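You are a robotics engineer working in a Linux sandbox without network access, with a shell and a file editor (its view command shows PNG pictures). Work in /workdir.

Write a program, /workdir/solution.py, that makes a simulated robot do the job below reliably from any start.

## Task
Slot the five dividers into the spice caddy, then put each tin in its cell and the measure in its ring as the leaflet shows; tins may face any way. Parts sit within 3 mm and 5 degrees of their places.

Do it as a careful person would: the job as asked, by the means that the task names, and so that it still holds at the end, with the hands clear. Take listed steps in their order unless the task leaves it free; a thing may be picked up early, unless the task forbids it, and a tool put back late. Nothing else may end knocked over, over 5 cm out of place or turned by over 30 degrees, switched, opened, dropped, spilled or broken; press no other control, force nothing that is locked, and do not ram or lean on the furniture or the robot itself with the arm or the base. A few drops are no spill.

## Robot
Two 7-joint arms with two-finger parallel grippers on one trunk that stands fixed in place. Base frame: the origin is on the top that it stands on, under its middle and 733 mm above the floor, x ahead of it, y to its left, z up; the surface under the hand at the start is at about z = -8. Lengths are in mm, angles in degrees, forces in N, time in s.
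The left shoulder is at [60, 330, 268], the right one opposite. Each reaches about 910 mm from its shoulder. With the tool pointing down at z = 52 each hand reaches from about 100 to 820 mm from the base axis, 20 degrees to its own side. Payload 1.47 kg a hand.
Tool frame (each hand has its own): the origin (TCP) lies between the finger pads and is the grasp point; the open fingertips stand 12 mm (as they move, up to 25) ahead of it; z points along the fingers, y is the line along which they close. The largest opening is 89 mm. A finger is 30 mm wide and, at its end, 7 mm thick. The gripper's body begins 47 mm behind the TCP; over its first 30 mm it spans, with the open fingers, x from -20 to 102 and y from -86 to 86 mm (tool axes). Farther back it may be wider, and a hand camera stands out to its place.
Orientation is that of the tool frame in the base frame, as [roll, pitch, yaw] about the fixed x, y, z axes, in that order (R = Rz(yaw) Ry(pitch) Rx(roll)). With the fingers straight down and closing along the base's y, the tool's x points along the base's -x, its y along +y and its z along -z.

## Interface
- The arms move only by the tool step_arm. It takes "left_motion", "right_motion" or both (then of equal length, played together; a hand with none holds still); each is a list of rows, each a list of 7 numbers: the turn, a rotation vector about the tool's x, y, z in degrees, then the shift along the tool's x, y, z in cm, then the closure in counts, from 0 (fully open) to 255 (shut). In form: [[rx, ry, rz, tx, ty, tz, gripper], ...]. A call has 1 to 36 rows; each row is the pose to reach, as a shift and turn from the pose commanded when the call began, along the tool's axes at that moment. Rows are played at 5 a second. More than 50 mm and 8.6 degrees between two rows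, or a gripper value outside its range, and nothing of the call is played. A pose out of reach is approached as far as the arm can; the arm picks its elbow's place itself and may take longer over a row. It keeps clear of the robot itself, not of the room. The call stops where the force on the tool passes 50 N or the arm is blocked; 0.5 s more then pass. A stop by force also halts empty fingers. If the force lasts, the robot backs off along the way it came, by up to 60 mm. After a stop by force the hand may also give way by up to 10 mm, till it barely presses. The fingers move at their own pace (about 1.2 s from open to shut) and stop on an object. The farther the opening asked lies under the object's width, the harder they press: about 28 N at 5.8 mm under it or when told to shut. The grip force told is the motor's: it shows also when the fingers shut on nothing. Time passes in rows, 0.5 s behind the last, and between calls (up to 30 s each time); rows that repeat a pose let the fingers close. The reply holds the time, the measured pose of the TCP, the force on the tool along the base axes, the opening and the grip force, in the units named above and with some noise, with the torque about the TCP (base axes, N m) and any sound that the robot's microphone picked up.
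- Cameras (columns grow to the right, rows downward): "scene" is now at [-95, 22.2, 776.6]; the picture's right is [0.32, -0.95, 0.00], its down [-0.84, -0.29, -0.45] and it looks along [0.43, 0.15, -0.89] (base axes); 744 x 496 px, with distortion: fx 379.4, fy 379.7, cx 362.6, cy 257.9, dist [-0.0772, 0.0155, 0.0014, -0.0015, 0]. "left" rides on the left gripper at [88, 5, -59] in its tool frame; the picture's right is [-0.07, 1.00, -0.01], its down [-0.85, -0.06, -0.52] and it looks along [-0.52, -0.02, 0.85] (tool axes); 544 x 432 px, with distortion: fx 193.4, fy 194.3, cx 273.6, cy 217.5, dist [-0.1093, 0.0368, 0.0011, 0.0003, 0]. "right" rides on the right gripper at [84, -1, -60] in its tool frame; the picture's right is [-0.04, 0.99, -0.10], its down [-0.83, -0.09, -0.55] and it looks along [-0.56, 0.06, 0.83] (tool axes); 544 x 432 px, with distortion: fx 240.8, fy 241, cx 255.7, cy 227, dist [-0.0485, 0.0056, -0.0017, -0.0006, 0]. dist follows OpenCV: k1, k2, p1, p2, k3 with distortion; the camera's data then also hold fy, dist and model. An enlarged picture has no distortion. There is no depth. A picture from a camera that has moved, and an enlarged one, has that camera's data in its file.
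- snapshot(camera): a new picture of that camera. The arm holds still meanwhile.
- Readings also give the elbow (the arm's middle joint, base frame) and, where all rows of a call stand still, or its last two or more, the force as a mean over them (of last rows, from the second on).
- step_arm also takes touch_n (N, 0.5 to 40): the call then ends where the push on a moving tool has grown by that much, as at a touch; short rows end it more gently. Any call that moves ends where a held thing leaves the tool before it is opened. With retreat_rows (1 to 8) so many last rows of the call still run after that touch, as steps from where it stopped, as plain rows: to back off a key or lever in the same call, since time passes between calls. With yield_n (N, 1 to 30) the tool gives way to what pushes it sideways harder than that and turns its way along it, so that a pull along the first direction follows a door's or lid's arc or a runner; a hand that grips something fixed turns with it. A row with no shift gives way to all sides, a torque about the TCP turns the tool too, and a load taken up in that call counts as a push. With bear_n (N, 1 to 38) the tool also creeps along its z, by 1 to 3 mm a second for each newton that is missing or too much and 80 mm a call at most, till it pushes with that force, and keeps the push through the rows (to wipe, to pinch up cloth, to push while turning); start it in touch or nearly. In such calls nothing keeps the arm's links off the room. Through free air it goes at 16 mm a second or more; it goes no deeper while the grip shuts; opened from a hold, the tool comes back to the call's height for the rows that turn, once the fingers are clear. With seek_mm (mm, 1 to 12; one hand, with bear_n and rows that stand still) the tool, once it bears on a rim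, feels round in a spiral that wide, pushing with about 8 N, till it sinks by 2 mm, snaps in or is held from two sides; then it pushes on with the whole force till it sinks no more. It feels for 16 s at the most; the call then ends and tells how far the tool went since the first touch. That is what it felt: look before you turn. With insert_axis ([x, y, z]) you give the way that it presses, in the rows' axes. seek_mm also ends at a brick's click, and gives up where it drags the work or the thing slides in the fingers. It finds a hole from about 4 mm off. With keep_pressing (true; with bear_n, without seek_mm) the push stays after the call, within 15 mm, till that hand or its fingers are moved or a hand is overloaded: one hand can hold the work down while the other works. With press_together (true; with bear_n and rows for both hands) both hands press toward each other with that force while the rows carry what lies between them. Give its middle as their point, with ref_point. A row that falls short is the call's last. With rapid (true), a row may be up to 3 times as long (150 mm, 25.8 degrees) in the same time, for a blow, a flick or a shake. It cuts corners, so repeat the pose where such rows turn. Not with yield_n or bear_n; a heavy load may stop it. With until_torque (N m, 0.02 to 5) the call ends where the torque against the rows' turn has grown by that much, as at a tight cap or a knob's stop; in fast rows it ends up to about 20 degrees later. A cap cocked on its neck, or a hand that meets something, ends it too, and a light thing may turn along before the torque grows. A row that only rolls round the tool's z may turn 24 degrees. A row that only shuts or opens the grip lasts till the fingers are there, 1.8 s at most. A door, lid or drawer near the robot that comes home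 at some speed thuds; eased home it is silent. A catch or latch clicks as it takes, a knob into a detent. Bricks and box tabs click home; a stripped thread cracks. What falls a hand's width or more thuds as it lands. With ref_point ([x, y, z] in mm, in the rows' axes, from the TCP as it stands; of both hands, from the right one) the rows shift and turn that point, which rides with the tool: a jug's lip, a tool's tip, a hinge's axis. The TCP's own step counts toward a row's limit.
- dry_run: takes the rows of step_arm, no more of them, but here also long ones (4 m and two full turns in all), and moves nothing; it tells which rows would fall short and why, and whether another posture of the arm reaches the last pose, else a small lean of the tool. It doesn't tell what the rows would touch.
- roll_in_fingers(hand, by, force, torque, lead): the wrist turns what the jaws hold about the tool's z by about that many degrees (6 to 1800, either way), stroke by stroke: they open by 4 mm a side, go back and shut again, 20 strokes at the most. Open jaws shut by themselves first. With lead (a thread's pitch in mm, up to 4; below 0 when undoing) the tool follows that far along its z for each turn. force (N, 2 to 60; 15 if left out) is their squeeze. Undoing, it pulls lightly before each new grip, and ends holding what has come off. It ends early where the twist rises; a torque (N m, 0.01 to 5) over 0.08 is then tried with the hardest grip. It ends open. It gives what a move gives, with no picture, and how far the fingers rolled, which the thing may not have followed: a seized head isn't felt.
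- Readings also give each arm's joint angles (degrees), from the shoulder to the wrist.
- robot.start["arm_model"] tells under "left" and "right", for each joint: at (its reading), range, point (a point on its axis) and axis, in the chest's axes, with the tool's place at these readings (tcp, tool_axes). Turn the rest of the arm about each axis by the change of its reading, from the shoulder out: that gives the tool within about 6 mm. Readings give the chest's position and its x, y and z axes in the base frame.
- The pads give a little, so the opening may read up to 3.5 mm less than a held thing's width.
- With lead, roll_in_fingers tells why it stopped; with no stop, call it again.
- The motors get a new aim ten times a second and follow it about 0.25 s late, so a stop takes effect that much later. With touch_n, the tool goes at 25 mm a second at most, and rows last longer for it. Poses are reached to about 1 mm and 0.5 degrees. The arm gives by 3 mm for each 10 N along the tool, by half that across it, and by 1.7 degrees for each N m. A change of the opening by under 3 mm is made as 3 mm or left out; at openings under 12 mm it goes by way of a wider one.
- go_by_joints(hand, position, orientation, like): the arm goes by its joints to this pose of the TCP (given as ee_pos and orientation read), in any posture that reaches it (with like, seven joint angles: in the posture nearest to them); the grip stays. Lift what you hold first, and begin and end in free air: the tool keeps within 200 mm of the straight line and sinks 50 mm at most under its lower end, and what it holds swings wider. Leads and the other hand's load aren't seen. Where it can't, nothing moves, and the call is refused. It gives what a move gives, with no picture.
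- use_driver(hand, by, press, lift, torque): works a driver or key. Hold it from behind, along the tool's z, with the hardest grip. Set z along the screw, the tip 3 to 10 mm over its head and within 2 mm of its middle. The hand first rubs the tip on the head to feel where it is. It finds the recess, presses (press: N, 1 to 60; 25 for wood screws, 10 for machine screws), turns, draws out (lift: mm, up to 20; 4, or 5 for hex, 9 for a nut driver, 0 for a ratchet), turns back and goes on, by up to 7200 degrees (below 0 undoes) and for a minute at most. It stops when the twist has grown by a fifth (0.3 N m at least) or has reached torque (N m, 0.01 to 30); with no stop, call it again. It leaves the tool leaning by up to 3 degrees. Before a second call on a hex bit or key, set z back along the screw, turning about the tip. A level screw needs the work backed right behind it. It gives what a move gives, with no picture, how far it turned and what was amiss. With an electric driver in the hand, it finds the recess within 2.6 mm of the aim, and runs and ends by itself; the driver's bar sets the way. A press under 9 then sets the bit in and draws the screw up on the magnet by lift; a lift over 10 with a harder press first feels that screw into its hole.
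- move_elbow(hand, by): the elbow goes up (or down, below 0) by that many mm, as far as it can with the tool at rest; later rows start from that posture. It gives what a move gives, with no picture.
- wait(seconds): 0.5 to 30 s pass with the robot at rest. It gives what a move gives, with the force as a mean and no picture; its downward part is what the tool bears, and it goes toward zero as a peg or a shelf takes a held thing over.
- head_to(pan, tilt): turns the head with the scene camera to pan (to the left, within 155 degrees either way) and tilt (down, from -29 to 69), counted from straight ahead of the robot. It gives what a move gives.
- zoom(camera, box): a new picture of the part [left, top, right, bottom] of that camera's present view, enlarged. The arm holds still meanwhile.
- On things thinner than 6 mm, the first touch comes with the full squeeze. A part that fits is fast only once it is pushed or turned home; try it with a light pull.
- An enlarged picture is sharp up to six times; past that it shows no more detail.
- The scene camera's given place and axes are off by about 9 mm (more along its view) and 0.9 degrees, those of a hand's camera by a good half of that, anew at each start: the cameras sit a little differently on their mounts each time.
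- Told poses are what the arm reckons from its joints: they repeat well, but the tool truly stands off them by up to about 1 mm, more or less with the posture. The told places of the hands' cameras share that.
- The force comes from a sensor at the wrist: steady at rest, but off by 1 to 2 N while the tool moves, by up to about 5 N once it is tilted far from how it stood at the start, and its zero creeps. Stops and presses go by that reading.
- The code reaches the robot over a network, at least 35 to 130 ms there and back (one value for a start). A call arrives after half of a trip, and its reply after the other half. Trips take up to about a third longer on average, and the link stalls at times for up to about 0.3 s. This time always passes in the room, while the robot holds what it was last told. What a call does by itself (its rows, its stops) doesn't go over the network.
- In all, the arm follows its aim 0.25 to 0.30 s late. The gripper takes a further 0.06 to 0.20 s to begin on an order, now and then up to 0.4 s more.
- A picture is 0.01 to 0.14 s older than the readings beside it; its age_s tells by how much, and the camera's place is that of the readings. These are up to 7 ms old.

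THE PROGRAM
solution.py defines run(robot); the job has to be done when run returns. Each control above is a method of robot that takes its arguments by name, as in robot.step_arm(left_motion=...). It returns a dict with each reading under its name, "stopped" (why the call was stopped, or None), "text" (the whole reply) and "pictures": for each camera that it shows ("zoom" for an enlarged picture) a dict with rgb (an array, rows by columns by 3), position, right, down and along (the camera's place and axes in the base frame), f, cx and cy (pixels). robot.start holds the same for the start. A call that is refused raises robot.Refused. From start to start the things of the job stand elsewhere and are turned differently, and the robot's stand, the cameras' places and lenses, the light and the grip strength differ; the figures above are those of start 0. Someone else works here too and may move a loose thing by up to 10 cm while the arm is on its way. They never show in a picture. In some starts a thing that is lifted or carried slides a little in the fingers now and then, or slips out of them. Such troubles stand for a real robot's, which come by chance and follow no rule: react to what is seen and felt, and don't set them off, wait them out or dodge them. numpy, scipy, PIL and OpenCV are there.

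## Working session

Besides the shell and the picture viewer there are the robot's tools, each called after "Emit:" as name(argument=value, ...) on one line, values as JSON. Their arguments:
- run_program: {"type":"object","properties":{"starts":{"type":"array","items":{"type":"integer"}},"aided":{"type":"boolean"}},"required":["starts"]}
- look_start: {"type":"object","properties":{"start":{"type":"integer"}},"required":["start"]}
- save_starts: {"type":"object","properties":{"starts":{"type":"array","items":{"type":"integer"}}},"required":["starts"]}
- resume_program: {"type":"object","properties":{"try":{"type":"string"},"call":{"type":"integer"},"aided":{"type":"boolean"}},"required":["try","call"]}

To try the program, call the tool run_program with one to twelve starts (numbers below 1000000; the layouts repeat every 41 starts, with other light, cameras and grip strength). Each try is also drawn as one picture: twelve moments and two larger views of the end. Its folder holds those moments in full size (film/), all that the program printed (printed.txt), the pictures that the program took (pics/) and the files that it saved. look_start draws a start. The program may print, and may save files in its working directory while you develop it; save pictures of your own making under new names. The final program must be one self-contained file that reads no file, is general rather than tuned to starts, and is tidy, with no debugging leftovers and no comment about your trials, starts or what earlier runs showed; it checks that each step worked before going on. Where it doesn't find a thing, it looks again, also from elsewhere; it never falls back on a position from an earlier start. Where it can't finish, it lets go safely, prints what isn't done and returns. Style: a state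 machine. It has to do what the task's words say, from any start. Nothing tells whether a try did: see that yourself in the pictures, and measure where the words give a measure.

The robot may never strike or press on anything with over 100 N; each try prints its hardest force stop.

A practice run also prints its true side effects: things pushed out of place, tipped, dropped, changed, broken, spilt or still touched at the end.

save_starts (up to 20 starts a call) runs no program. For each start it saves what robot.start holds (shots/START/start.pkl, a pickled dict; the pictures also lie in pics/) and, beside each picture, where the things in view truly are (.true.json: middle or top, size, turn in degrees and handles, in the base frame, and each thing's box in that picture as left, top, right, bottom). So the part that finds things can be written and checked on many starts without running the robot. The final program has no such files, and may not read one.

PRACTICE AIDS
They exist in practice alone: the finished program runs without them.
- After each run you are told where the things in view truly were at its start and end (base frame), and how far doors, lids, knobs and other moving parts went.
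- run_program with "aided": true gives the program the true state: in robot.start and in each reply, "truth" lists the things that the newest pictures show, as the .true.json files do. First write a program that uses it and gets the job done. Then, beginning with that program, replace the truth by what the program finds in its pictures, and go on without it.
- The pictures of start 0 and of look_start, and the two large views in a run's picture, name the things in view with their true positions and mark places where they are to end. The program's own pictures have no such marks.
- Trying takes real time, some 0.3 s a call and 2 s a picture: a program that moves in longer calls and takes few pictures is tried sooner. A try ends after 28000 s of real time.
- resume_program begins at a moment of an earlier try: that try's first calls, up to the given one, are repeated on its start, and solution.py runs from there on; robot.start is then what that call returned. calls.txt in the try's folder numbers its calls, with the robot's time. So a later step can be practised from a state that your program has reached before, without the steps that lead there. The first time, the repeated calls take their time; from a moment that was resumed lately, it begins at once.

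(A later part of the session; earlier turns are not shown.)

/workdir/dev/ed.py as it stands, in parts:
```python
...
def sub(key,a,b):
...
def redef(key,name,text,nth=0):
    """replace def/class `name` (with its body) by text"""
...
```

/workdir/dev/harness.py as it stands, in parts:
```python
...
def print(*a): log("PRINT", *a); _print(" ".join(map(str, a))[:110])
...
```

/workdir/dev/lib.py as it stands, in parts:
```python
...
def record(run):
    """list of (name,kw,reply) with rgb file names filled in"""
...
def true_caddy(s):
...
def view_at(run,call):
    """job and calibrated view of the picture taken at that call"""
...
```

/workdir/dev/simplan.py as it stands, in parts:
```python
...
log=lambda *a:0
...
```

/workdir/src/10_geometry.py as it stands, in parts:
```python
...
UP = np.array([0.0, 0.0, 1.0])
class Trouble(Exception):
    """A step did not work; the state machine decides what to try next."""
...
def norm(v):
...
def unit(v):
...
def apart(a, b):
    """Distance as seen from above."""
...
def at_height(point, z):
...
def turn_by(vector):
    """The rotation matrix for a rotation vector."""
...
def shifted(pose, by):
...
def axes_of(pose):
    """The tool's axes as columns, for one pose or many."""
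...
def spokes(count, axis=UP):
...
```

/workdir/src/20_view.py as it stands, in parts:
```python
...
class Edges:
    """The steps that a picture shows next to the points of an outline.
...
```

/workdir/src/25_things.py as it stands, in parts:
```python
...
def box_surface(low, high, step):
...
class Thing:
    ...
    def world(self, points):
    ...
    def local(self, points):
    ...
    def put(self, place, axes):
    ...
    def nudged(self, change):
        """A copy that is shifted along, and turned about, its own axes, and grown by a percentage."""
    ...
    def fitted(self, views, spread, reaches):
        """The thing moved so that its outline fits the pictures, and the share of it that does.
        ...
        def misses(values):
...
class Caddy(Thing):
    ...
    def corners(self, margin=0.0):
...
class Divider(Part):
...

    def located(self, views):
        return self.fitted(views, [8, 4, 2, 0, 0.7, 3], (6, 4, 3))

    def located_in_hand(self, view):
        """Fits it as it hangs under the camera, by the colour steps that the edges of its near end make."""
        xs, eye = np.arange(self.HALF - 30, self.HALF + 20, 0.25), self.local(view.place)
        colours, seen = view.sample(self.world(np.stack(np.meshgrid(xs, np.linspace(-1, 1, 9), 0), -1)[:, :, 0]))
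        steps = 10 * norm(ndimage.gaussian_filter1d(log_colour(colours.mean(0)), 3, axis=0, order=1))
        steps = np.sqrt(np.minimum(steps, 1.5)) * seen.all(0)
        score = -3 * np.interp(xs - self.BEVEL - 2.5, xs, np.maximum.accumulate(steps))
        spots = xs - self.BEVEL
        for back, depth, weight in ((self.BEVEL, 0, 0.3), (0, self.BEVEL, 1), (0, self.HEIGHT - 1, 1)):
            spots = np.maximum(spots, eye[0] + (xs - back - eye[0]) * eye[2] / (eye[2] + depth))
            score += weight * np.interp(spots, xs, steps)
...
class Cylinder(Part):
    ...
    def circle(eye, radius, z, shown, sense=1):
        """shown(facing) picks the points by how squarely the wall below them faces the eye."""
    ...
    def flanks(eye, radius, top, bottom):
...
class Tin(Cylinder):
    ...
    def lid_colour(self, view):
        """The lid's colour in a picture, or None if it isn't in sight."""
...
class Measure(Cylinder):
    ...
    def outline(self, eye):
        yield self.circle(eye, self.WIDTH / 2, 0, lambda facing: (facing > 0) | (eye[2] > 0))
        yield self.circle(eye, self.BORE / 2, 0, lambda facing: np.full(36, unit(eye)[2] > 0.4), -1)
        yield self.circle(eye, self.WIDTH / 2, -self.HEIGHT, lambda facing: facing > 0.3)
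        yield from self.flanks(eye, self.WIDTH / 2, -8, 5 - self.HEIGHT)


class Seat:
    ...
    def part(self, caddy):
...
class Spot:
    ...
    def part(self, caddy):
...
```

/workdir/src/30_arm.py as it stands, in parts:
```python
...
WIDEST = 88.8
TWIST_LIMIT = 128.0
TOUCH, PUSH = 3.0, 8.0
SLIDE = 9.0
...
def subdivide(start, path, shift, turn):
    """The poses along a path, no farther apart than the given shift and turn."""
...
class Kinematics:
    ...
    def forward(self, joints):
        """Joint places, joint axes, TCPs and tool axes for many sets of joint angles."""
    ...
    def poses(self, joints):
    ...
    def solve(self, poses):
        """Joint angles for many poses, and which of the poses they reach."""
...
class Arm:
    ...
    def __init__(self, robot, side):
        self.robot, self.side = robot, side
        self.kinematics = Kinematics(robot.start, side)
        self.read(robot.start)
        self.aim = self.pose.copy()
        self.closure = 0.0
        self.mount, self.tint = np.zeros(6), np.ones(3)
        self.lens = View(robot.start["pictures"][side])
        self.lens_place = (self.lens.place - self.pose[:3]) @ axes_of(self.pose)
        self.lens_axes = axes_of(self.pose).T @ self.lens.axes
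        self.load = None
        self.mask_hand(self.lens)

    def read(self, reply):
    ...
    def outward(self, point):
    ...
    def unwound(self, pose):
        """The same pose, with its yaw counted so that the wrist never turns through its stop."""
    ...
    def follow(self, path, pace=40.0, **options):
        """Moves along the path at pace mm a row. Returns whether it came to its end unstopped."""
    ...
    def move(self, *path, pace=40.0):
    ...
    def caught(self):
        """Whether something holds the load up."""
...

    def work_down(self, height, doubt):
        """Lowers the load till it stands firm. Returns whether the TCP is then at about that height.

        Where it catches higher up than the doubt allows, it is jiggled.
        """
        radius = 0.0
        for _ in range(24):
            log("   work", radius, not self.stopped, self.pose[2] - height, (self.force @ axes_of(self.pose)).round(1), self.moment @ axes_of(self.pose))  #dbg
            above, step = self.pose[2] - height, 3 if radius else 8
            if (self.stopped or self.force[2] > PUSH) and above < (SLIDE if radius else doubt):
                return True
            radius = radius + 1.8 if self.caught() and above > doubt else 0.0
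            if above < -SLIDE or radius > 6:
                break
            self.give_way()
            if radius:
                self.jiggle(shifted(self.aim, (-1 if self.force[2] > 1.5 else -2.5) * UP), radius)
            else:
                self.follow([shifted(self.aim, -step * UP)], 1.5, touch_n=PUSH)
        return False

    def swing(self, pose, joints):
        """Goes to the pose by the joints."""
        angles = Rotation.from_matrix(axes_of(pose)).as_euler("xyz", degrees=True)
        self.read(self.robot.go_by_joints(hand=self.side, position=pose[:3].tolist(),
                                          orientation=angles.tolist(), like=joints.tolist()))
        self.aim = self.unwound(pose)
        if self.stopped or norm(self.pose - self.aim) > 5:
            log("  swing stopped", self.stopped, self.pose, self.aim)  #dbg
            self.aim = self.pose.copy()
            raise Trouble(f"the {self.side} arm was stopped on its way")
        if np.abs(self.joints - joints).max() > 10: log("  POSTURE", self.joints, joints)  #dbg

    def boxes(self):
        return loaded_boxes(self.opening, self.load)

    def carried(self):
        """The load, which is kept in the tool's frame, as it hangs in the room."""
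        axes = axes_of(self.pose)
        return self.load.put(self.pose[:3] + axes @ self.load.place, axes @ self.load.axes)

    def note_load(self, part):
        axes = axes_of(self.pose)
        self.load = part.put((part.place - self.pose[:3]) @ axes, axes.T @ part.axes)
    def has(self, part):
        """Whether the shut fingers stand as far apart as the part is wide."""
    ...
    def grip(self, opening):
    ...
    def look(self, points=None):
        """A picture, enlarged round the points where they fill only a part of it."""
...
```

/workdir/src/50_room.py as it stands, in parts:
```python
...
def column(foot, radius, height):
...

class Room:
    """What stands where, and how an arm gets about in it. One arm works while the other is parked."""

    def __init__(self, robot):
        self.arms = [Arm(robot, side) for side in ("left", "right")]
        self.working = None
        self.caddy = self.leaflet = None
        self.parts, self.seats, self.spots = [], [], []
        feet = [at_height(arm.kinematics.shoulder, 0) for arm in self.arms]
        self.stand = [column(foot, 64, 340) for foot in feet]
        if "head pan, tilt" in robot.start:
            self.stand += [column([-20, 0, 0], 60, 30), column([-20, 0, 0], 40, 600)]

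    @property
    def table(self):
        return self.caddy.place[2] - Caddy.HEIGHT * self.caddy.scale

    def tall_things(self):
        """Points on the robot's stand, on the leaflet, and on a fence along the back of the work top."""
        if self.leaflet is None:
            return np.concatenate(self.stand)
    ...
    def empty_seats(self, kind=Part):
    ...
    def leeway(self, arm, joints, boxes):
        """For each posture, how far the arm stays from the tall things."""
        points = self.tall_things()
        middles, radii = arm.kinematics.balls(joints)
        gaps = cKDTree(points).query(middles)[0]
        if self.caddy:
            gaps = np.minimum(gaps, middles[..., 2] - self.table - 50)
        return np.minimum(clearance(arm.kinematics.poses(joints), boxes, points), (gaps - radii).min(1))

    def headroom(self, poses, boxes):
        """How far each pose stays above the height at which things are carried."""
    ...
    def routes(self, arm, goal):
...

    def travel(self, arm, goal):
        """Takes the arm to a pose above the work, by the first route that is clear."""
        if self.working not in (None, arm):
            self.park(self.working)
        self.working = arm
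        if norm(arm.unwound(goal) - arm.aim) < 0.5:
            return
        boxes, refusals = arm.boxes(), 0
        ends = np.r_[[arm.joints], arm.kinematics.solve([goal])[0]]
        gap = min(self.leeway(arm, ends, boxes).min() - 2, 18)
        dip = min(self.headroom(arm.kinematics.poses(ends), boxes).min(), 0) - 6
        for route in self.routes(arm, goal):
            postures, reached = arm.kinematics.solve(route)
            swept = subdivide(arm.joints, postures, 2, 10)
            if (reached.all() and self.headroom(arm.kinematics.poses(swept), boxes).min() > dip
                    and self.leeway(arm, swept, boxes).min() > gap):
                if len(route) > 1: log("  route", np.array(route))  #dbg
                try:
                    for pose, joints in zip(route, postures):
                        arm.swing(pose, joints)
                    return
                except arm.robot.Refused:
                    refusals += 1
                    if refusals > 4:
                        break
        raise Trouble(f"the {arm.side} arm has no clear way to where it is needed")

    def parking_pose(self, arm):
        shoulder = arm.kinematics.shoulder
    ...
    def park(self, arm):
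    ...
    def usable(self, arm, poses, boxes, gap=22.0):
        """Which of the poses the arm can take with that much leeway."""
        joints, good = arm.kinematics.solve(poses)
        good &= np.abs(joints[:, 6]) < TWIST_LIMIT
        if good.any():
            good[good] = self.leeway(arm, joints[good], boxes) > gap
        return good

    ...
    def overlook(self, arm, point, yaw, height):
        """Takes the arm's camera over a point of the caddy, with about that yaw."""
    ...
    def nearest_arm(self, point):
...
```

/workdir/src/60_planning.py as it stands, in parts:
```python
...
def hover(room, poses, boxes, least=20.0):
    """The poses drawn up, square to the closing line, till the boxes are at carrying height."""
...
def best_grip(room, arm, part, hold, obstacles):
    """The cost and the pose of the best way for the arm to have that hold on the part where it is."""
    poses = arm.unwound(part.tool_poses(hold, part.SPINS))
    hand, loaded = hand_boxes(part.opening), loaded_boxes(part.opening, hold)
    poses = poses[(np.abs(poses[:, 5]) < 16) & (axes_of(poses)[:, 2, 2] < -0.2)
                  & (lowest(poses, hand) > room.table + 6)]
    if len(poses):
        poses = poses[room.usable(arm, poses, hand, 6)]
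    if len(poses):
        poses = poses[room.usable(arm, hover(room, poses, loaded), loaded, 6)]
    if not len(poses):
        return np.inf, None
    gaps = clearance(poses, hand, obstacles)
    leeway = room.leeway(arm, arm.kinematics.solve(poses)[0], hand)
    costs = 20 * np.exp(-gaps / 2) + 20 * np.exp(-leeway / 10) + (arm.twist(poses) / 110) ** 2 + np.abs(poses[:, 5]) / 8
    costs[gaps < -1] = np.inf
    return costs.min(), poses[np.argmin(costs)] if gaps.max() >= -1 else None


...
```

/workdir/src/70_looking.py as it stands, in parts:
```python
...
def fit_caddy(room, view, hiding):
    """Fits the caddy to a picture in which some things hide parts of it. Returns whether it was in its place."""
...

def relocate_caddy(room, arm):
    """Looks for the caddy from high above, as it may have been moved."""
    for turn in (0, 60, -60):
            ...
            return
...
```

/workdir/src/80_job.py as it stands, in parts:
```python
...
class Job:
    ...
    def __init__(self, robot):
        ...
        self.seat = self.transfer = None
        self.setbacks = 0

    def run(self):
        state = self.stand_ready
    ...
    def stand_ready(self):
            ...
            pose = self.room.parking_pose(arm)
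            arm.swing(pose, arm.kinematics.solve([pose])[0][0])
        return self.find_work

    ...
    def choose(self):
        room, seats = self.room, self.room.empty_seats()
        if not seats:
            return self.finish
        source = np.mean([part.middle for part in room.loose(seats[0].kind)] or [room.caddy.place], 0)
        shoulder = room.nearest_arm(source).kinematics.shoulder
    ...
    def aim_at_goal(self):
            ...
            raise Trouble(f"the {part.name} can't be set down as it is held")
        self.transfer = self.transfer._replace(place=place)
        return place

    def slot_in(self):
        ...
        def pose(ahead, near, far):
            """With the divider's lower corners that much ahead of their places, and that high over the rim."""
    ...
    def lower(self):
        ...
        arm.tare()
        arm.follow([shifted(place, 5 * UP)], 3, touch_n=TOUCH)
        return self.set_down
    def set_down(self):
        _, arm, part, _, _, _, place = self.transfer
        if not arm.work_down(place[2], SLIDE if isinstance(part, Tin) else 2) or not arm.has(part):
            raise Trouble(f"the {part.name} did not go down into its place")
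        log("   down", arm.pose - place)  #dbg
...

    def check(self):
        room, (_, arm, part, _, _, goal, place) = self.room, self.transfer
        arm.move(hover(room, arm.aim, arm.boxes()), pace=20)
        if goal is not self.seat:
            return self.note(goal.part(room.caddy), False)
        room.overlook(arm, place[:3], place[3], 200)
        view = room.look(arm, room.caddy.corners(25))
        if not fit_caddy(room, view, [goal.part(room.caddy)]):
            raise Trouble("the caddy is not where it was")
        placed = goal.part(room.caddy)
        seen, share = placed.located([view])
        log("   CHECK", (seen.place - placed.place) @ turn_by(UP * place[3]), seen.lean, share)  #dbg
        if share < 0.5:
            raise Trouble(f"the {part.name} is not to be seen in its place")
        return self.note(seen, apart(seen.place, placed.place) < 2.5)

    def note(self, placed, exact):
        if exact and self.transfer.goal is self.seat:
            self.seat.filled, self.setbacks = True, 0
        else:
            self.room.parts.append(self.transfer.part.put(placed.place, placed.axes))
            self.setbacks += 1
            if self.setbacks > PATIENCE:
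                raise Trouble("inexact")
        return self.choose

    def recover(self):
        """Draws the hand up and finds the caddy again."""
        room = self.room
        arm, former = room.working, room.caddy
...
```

View /tmp/m.png

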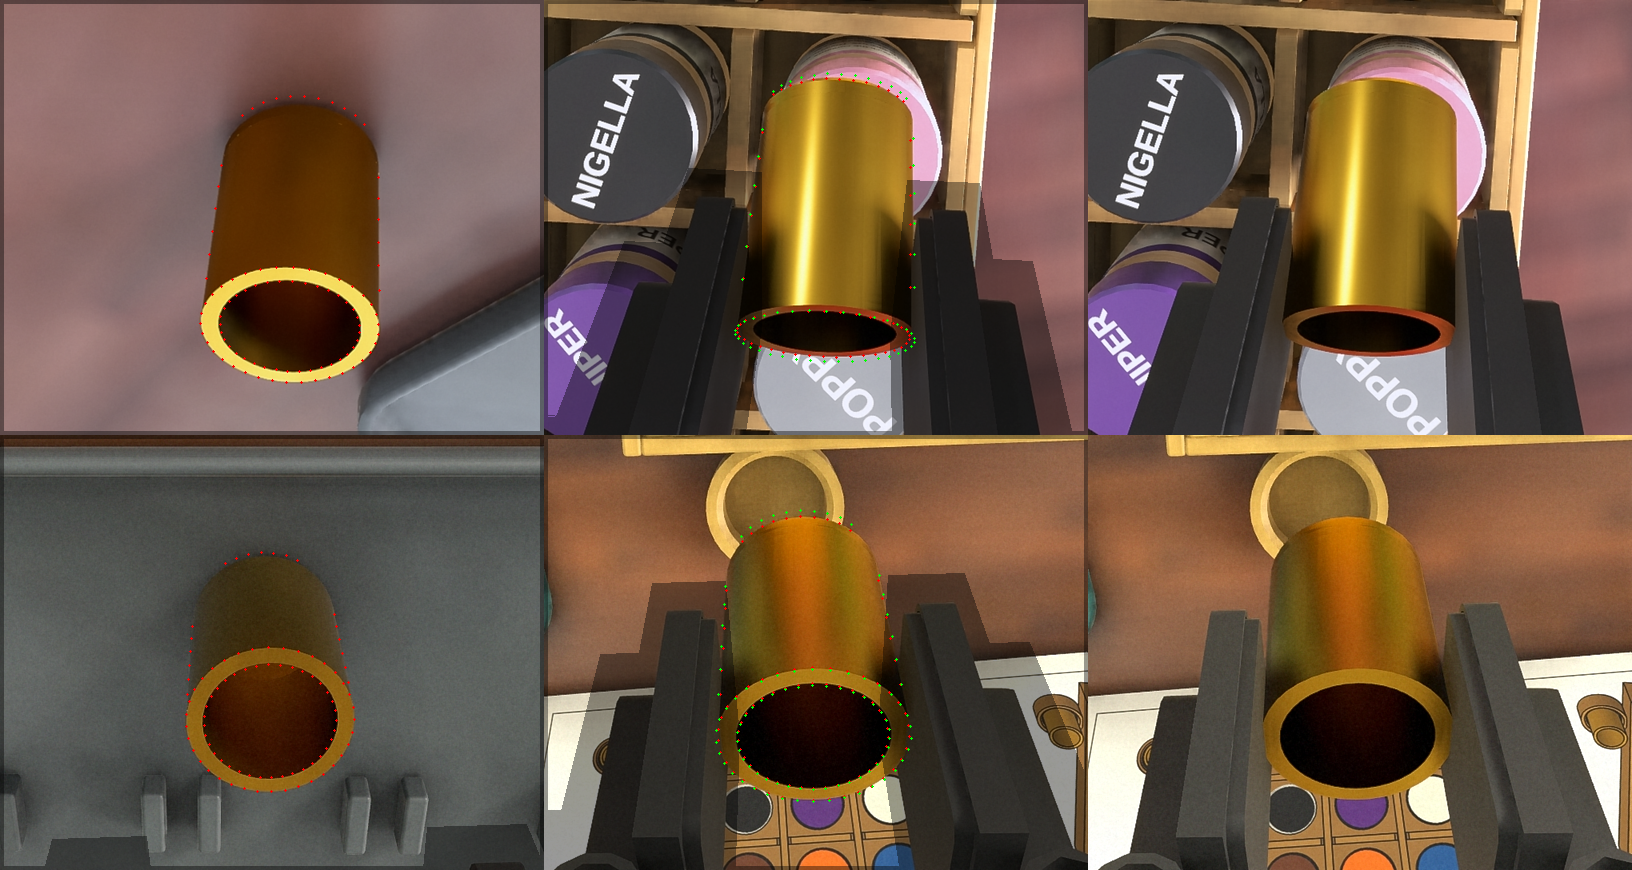

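```bash
cd /workdir && cat > /tmp/a.py <<'E'
exec(open('/workdir/dev/lib.py').read())
class M(Measure):
    def outline(self, eye):
        yield self.circle(eye, self.WIDTH / 2, 0, lambda facing: (facing > 0) | (eye[2] > 0))
        yield from self.flanks(eye, self.WIDTH / 2, -8, 8 - self.HEIGHT)
for run,c,cg,c2 in (('017_start2',604,607,613),('017_start7',649,652,657)):
    job,arm,v=view_at(run,c); p=job.transfer.part
    job,arm,w=view_at(run,c2); P2=arm.pose.copy(); R=[x for x in record(run) if isinstance(x[2],dict)]; arm.read(R[cg][2]); P1=arm.pose
    T=axes_of(P1)@axes_of(P2).T; w.place=P1[:3]+T@(w.place-P2[:3]); w.axes=T@w.axes
    m=M(p.place,p.axes,p.scale); a,_=m.fitted([v],[5,5,.1],(4,2,1)); b,_=m.fitted([w],[5,5,.1],(4,2,1)); y=axes_of(P1)[:,1]; w.place=w.place+y*((a.place-b.place)@y)
    f,s=a.fitted([v,w],[5,5,5,0,0,0,5],(3,1.5,.8)); k=true_caddy(int(run.split('start')[1]))[2]
    print('width',28*f.scale/k,'top',(f.place[2]-job.room.table)/k,s)
    for view in (v,w):
        eye=f.local(view.place); 
        for name,r,z,sh,se in (('bore',11,0,lambda x:x>-2,-1),('foot',14,-40,lambda x:x>.35,1),('foot',14,-38,lambda x:x>.35,1),('foot',14,-37,lambda x:x>.35,1)):
            pts,n,t,shown=f.circle(eye,r,z,sh,se); E=Edges(view,f.world(pts),n,t,shown,1.5); print('  ',name,z,np.median(E.misses(f.world(pts))).round(2),end='')
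        print()
E
python3 /tmp/a.py
```

```text
width 26.234493833874563 top 40.12411118817374 0.7285714285714285
   bore 0 -0.06   foot -40 -0.35   foot -38 -0.72   foot -37 -1.06
   bore 0 0.21   foot -40 -0.7   foot -38 -0.76   foot -37 nan
width 25.2652287463423 top 46.628801732658566 0.631578947368421
   bore 0 0.28   foot -40 -0.55   foot -38 -1.22   foot -37 -0.34
   bore 0 0.12   foot -40 -0.63   foot -38 -0.56   foot -37 -0.71
numpy/_core/fromnumeric.py:3860: RuntimeWarning: Mean of empty slice.
  return _methods._mean(a, axis=axis, dtype=dtype,
numpy/_core/_methods.py:144: RuntimeWarning: invalid value encountered in scalar divide
  ret = ret.dtype.type(ret / rcount)
```

```bash
cd /workdir && cat > /tmp/e.py <<'E'
exec(open('/workdir/dev/ed.py').read())
sub('25','yield self.circle(eye, self.WIDTH / 2, -self.HEIGHT, lambda facing: facing > 0.3)','yield self.circle(eye, self.WIDTH / 2, 1.5 - self.HEIGHT, lambda facing: facing > 0.3)')
redef('25','located','''
    def located(self, views):
        """Fits it where it is thought to be. It keeps its height and stands upright unless it clearly doesn't."""
        spread, reaches = [5, 5, 2, 8, 8], (6, 3, 1.6)
        fits = [self.fitted(views, spread, reaches)]
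        if self.lean < 45:
            upright, share = self.put(self.place, np.eye(3)).fitted(views, [5, 5, 0.3], reaches)
            if share < 0.8:
                fits += [upright.fitted(views, spread[:3], reaches)]
                fits += [upright.nudged(np.r_[0, 0, 0, tip, 0]).fitted(views, spread, reaches) for tip in 13 * spokes(6)]
            fits = [(upright, share)] + [fit for fit in fits if not 0 < fit[0].lean < 4 and fit[1] > share + 0.06]
        return max(fits, key=lambda fit: fit[1])
''',1)
sub('30','''    def swing(self, pose, joints):''','''    def ease_down(self, height):
        """Lowers the load in short steps till it stands. Returns whether the TCP is then at about that height."""
        while not self.caught() and self.aim[2] > height - SLIDE:
            self.follow([shifted(self.aim, -1.5 * UP)])
            log("   ease", self.pose[2] - height, (self.force @ axes_of(self.pose)).round(1))  #dbg
        return self.caught() and self.pose[2] < height + SLIDE

    def swing(self, pose, joints):''')
sub('30','''        self.mount, self.tint = np.zeros(6), np.ones(3)
''','''        self.mount, self.tint, self.drift = np.zeros(6), np.ones(3), np.zeros(3)
        self.refused = np.zeros((0, 6))
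''')
redef('30','swing','''
    def swing(self, pose, joints):
        """Goes to the pose by the joints. Returns False, and notes the pose, if the robot finds no way."""
        angles = Rotation.from_matrix(axes_of(pose)).as_euler("xyz", degrees=True)
        try:
            self.read(self.robot.go_by_joints(hand=self.side, position=pose[:3].tolist(),
                                              orientation=angles.tolist(), like=joints.tolist()))
        except self.robot.Refused:
            self.refused = np.r_[self.refused, [self.unwound(pose)]]
            return False
        self.aim = self.unwound(pose)
        if self.stopped or norm(self.pose - self.aim) > 5:
            log("  swing stopped", self.stopped, self.pose, self.aim)  #dbg
            self.aim = self.pose.copy()
            raise Trouble(f"the {self.side} arm was stopped on its way")
        if np.abs(self.joints - joints).max() > 10: log("  POSTURE", self.joints, joints)  #dbg
        return True

    def barred(self, poses):
        """Which of the poses lie close to one that the robot has refused."""
        return np.any(norm(self.unwound(poses)[:, None] - self.refused) < 20, 1)
''')
sub('50','''

class Room:''','''

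def capsule(a, b, radius):
    return (np.linspace(a, b, 4)[:, None] + radius * unit(box_surface((-3, -3, -3), (3, 3, 3), 1))).reshape(-1, 3)


class Room:''')
sub('50','''column([-20, 0, 0], 40, 600)]
''','''column([-20, 0, 0], 40, 600)]
        self.opposite = {arm: self.upper_arm(other) for arm, other in zip(self.arms, self.arms[::-1])}

    def upper_arm(self, arm):
        """Points round the shoulder and the upper arm of a parked arm."""
        places, axes, _, _ = arm.kinematics.forward(arm.kinematics.solve([self.parking_pose(arm)])[0])
        shoulder, elbow, hinge = places[0, 1], places[0, 3], axes[0, 1]
        return np.r_[capsule(shoulder - 40 * hinge, shoulder + 60 * hinge, 85), capsule(shoulder, elbow, 65)]
''')
sub('50','''        points = self.tall_things()
''','''        points = np.r_[self.tall_things(), self.opposite[arm]]
''')
redef('50','travel','''
    def travel(self, arm, goal):
        if not self.get_to(arm, goal):
            raise Trouble(f"the {arm.side} arm has no clear way to where it is needed")

    def get_to(self, arm, goal):
        """Takes the arm to a pose above the work, by the first route that is clear. Returns whether there was one."""
        if self.working not in (None, arm):
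            self.park(self.working)
        self.working = arm
        if norm(arm.unwound(goal) - arm.aim) < 0.5:
            return True
        boxes = arm.boxes()
        ends = np.r_[[arm.joints], arm.kinematics.solve([goal])[0]]
        gap = min(self.leeway(arm, ends, boxes).min() - 2, 18)
        dip = min(self.headroom(arm.kinematics.poses(ends), boxes).min(), 0) - 6
        for route in self.routes(arm, goal):
            if arm.barred(route).any():
                continue
            postures, reached = arm.kinematics.solve(route)
            swept = subdivide(arm.joints, postures, 2, 10)
            if (reached.all() and self.headroom(arm.kinematics.poses(swept), boxes).min() > dip
                    and self.leeway(arm, swept, boxes).min() > gap):
                if len(route) > 1: log("  route", np.array(route).round().tolist())  #dbg
                return all(arm.swing(*stage) for stage in zip(route, postures)) or self.get_to(arm, goal)
        log("  NO ROUTE", arm.aim, goal)  #dbg
        return False
''')
sub('50','good &= np.abs(joints[:, 6]) < TWIST_LIMIT','good &= (np.abs(joints[:, 6]) < TWIST_LIMIT) & ~arm.barred(poses)')
sub('50','''        if len(poses):
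            self.travel(arm, poses[0])
        return len(poses) > 0
''','''        return any(self.get_to(arm, pose) for pose in poses[:8])
''')
sub('80','''            arm.swing(pose, arm.kinematics.solve([pose])[0][0])
''','''            if not arm.swing(pose, arm.kinematics.solve([pose])[0][0]):
                arm.move(pose)
''')
sub('80','''        self.transfer = self.transfer._replace(place=place)
        return place
''','''        self.transfer = self.transfer._replace(place=shifted(place, -turn_by(place[3] * UP) @ arm.drift))
        return self.transfer.place
''')
sub('80','arm.follow([shifted(place, 5 * UP)], 3, touch_n=TOUCH)','arm.follow([shifted(place, 3 * UP)], 3, touch_n=TOUCH)')
sub('80','''        if not arm.work_down(place[2], SLIDE if isinstance(part, Tin) else 2) or not arm.has(part):
''','''        stands = arm.ease_down(place[2]) if isinstance(part, Tin) else arm.work_down(place[2])
        if not stands or not arm.has(part):
''')
sub('30','def work_down(self, height, doubt):','def work_down(self, height, doubt=2.0):')
redef('80','check','''
    def check(self):
        """Looks how the part stands in its seat. What it is off by goes to correct the arm's aim."""
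        room, (_, arm, part, _, _, goal, place) = self.room, self.transfer
        arm.move(hover(room, arm.aim, arm.boxes()), pace=20)
        if goal is not self.seat:
            return self.note(goal.part(room.caddy), False)
        seen = examine(room, arm, goal, place[3])
        if seen is None:
            raise Trouble(f"the {part.name} is not to be seen in its place")
        miss = at_height(seen.place - goal.part(room.caddy).place, 0)
        if norm(miss) < 4:
            arm.drift += 0.5 * miss @ turn_by(place[3] * UP)
        return self.note(seen, norm(miss) < 1.8 + 0.2 * self.setbacks and seen.lean < 4)

    def inspect(self):
        """Looks once more at every tin and at the measure, as later work may have moved them."""
        room, arm = self.room, self.room.nearest_arm(self.room.caddy.place)
        arm.grip(WIDEST)
        for seat in room.seats:
            if issubclass(seat.kind, Cylinder):
                placed = seat.part(room.caddy)
                seen = examine(room, arm, seat, arm.outward(room.caddy.place))
                seat.filled = seen is not None and seen.lean < 4 and apart(seen.place, seat.part(room.caddy).place) < 2.4
                if seen is not None and not seat.filled:
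                    room.parts.append(seen)
        self.inspections += 1
        return self.choose if room.empty_seats() else self.finish
''')
sub('80','''                placed = seat.part(room.caddy)
                seen = examine''','''                seen = examine''')
sub('80','''        if not seats:
            return self.finish
''','''        if not seats:
            return self.inspect if self.inspections < 3 else self.finish
''')
sub('80','''        self.setbacks = 0

''','''        self.setbacks = self.inspections = 0

''')
sub('80','raise Trouble("inexact")','raise Trouble(f"the {placed.name} would not stay in its place")')
sub('70','''def relocate_caddy(room, arm):''','''def examine(room, arm, seat, yaw):
    """The tin or the measure that stands in a seat, as seen from right above it, or None."""
    room.overlook(arm, seat.part(room.caddy).place, yaw, 200)
    view = room.look(arm, room.caddy.corners(25))
    if not fit_caddy(room, view, [seat.part(room.caddy)]):
        raise Trouble("the caddy is not where it was")
    seen, share = seat.part(room.caddy).located([view])
    if isinstance(seen, Tin):
        seen.colour = seen.lid_colour(view)
    log("   CHECK", seat.name, (seen.place - seat.part(room.caddy).place) @ room.caddy.axes, seen.lean, share, arm.drift, seen.colour)  #dbg
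    return seen if share > 0.5 else None


def relocate_caddy(room, arm):''')
E
python3 /tmp/e.py && python3 dev/build.py && (python3 dev/simplan.py 0 1 3 5 6 11 13 > /tmp/o1 & python3 dev/simplan.py 16 22 26 32 33 36 > /tmp/o2; wait; cat /tmp/o1 /tmp/o2)
```

```text
1965 linesTraceback (most recent call last):
  File "/workdir/dev/simplan.py", line 8, in <module>
    T=[t for t in (plan_transfer(room,p,seat.part(room.caddy),room.arms) for p in C[:1]) if t]
                  ^^^^^^^^^^^^^^^^^^^^^^^^^^^^^^^^^^^^^^^^^^^^^^^^^^^^^^^^^^^^^^^^^^^^^^
  File "/workdir/dev/simplan.py", line 8, in <genexpr>
    T=[t for t in (plan_transfer(room,p,seat.part(room.caddy),room.arms) for p in C[:1]) if t]
                   ~~~~~~~~~~~~~^^^^^^^^^^^^^^^^^^^^^^^^^^^^^^^^^^^^^^^^
  File "/workdir/src/60_planning.py", line 36, in plan_transfer
    best, least, placed = None, np.inf, goal.part(room.caddy)
                                        ^^^^^^^^^
AttributeError: 'LongDivider' object has no attribute 'part'
Traceback (most recent call last):
  File "/workdir/dev/simplan.py", line 8, in <module>
    T=[t for t in (plan_transfer(room,p,seat.part(room.caddy),room.arms) for p in C[:1]) if t]
                  ^^^^^^^^^^^^^^^^^^^^^^^^^^^^^^^^^^^^^^^^^^^^^^^^^^^^^^^^^^^^^^^^^^^^^^
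  File "/workdir/dev/simplan.py", line 8, in <genexpr>
    T=[t for t in (plan_transfer(room,p,seat.part(room.caddy),room.arms) for p in C[:1]) if t]
                   ~~~~~~~~~~~~~^^^^^^^^^^^^^^^^^^^^^^^^^^^^^^^^^^^^^^^^
  File "/workdir/src/60_planning.py", line 36, in plan_transfer
    best, least, placed = None, np.inf, goal.part(room.caddy)
                                        ^^^^^^^^^
AttributeError: 'LongDivider' object has no attribute 'part'
```

```bash
cd /workdir && sed -i 's/plan_transfer(room,p,seat.part(room.caddy),room.arms)/plan_transfer(room,p,seat,room.arms)/' dev/simplan.py && export OMP_NUM_THREADS=1 OPENBLAS_NUM_THREADS=1 && (python3 dev/simplan.py 0 1 3 5 6 11 13 > /tmp/o1 & python3 dev/simplan.py 16 22 26 32 33 36 > /tmp/o2; wait; cat /tmp/o1 /tmp/o2)
```

```text
0 l0@30 l0@30 l-12@0 l0@0 l0@0 r-12 r-12 r0 r0 r0 r0 r-24 r0 r0 r0 5s
1 l0@30 l0@30 l0@0 l0@0 l-24@0 l0 l0 r0 r-12 r0 r0 r-12 r-12 r0 r0 r0 4s
3 l0@30 l0@30 l-12@0 r0@0 r0@0 r0 l0 l0 l0 r0 r-36 r0 r0 r0 r0 4s
5 l0@30 l0@30 l0@0 l0@0 l12@0 r0 r0 r0 r-24 r0 r0 l0 l0 l0 l0 3s
6 l0@30 l0@30 l0@0 l0@0 l0@0 l0 l0 r0 r0 r-12 r0 r0 r0 r0 l0 3s
11 l0@30 l0@30 l-12@0 l-12@0 l0@0 r0 r0 r-12 r-36 r0 r0 l0 l0 l-24 r0 6s
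13 l0@30 l0@30 l0@0 l0@0 l-12@0 r-36 l0 l0 l0 l0 r-36/14 r0 r0 l-12 l0 5s
16 l0@30 l0@30 l-12@0 l-12@0 l-12@0 r0 r0 r-36 r0 r0 r0 r-24 r-12 r-36 r0 6s
22 l0@30 l0@50 l-12@0 l0@0 l0@0 l0 r-36 r0 r0 r0 r0 r0 r0 r-24 r0 4s
26 l0@30 l0@30 l0@0 l0@0 l0@0 l0 r-36 r0 r-24 r0 r0 r0 r-24 r-24 r0 4s
32 l0@30 l0@50 l-24@62 l-12@0 l0@0 l-24 l-12 l0 l0 l-36 r12 l0 l0 l-36 r12 9s
33 l0@30 l0@30 l0@0 l0@0 l0@0 l0 l0 l0 l0 l0 l0 l0 r0 l0 l0 3s
36 l0@50 l0@30 l0@0 l0@0 l-24@0 l0 r-36 r0 r0 r0 r0 r-12 r0 r0 r0 8s
```

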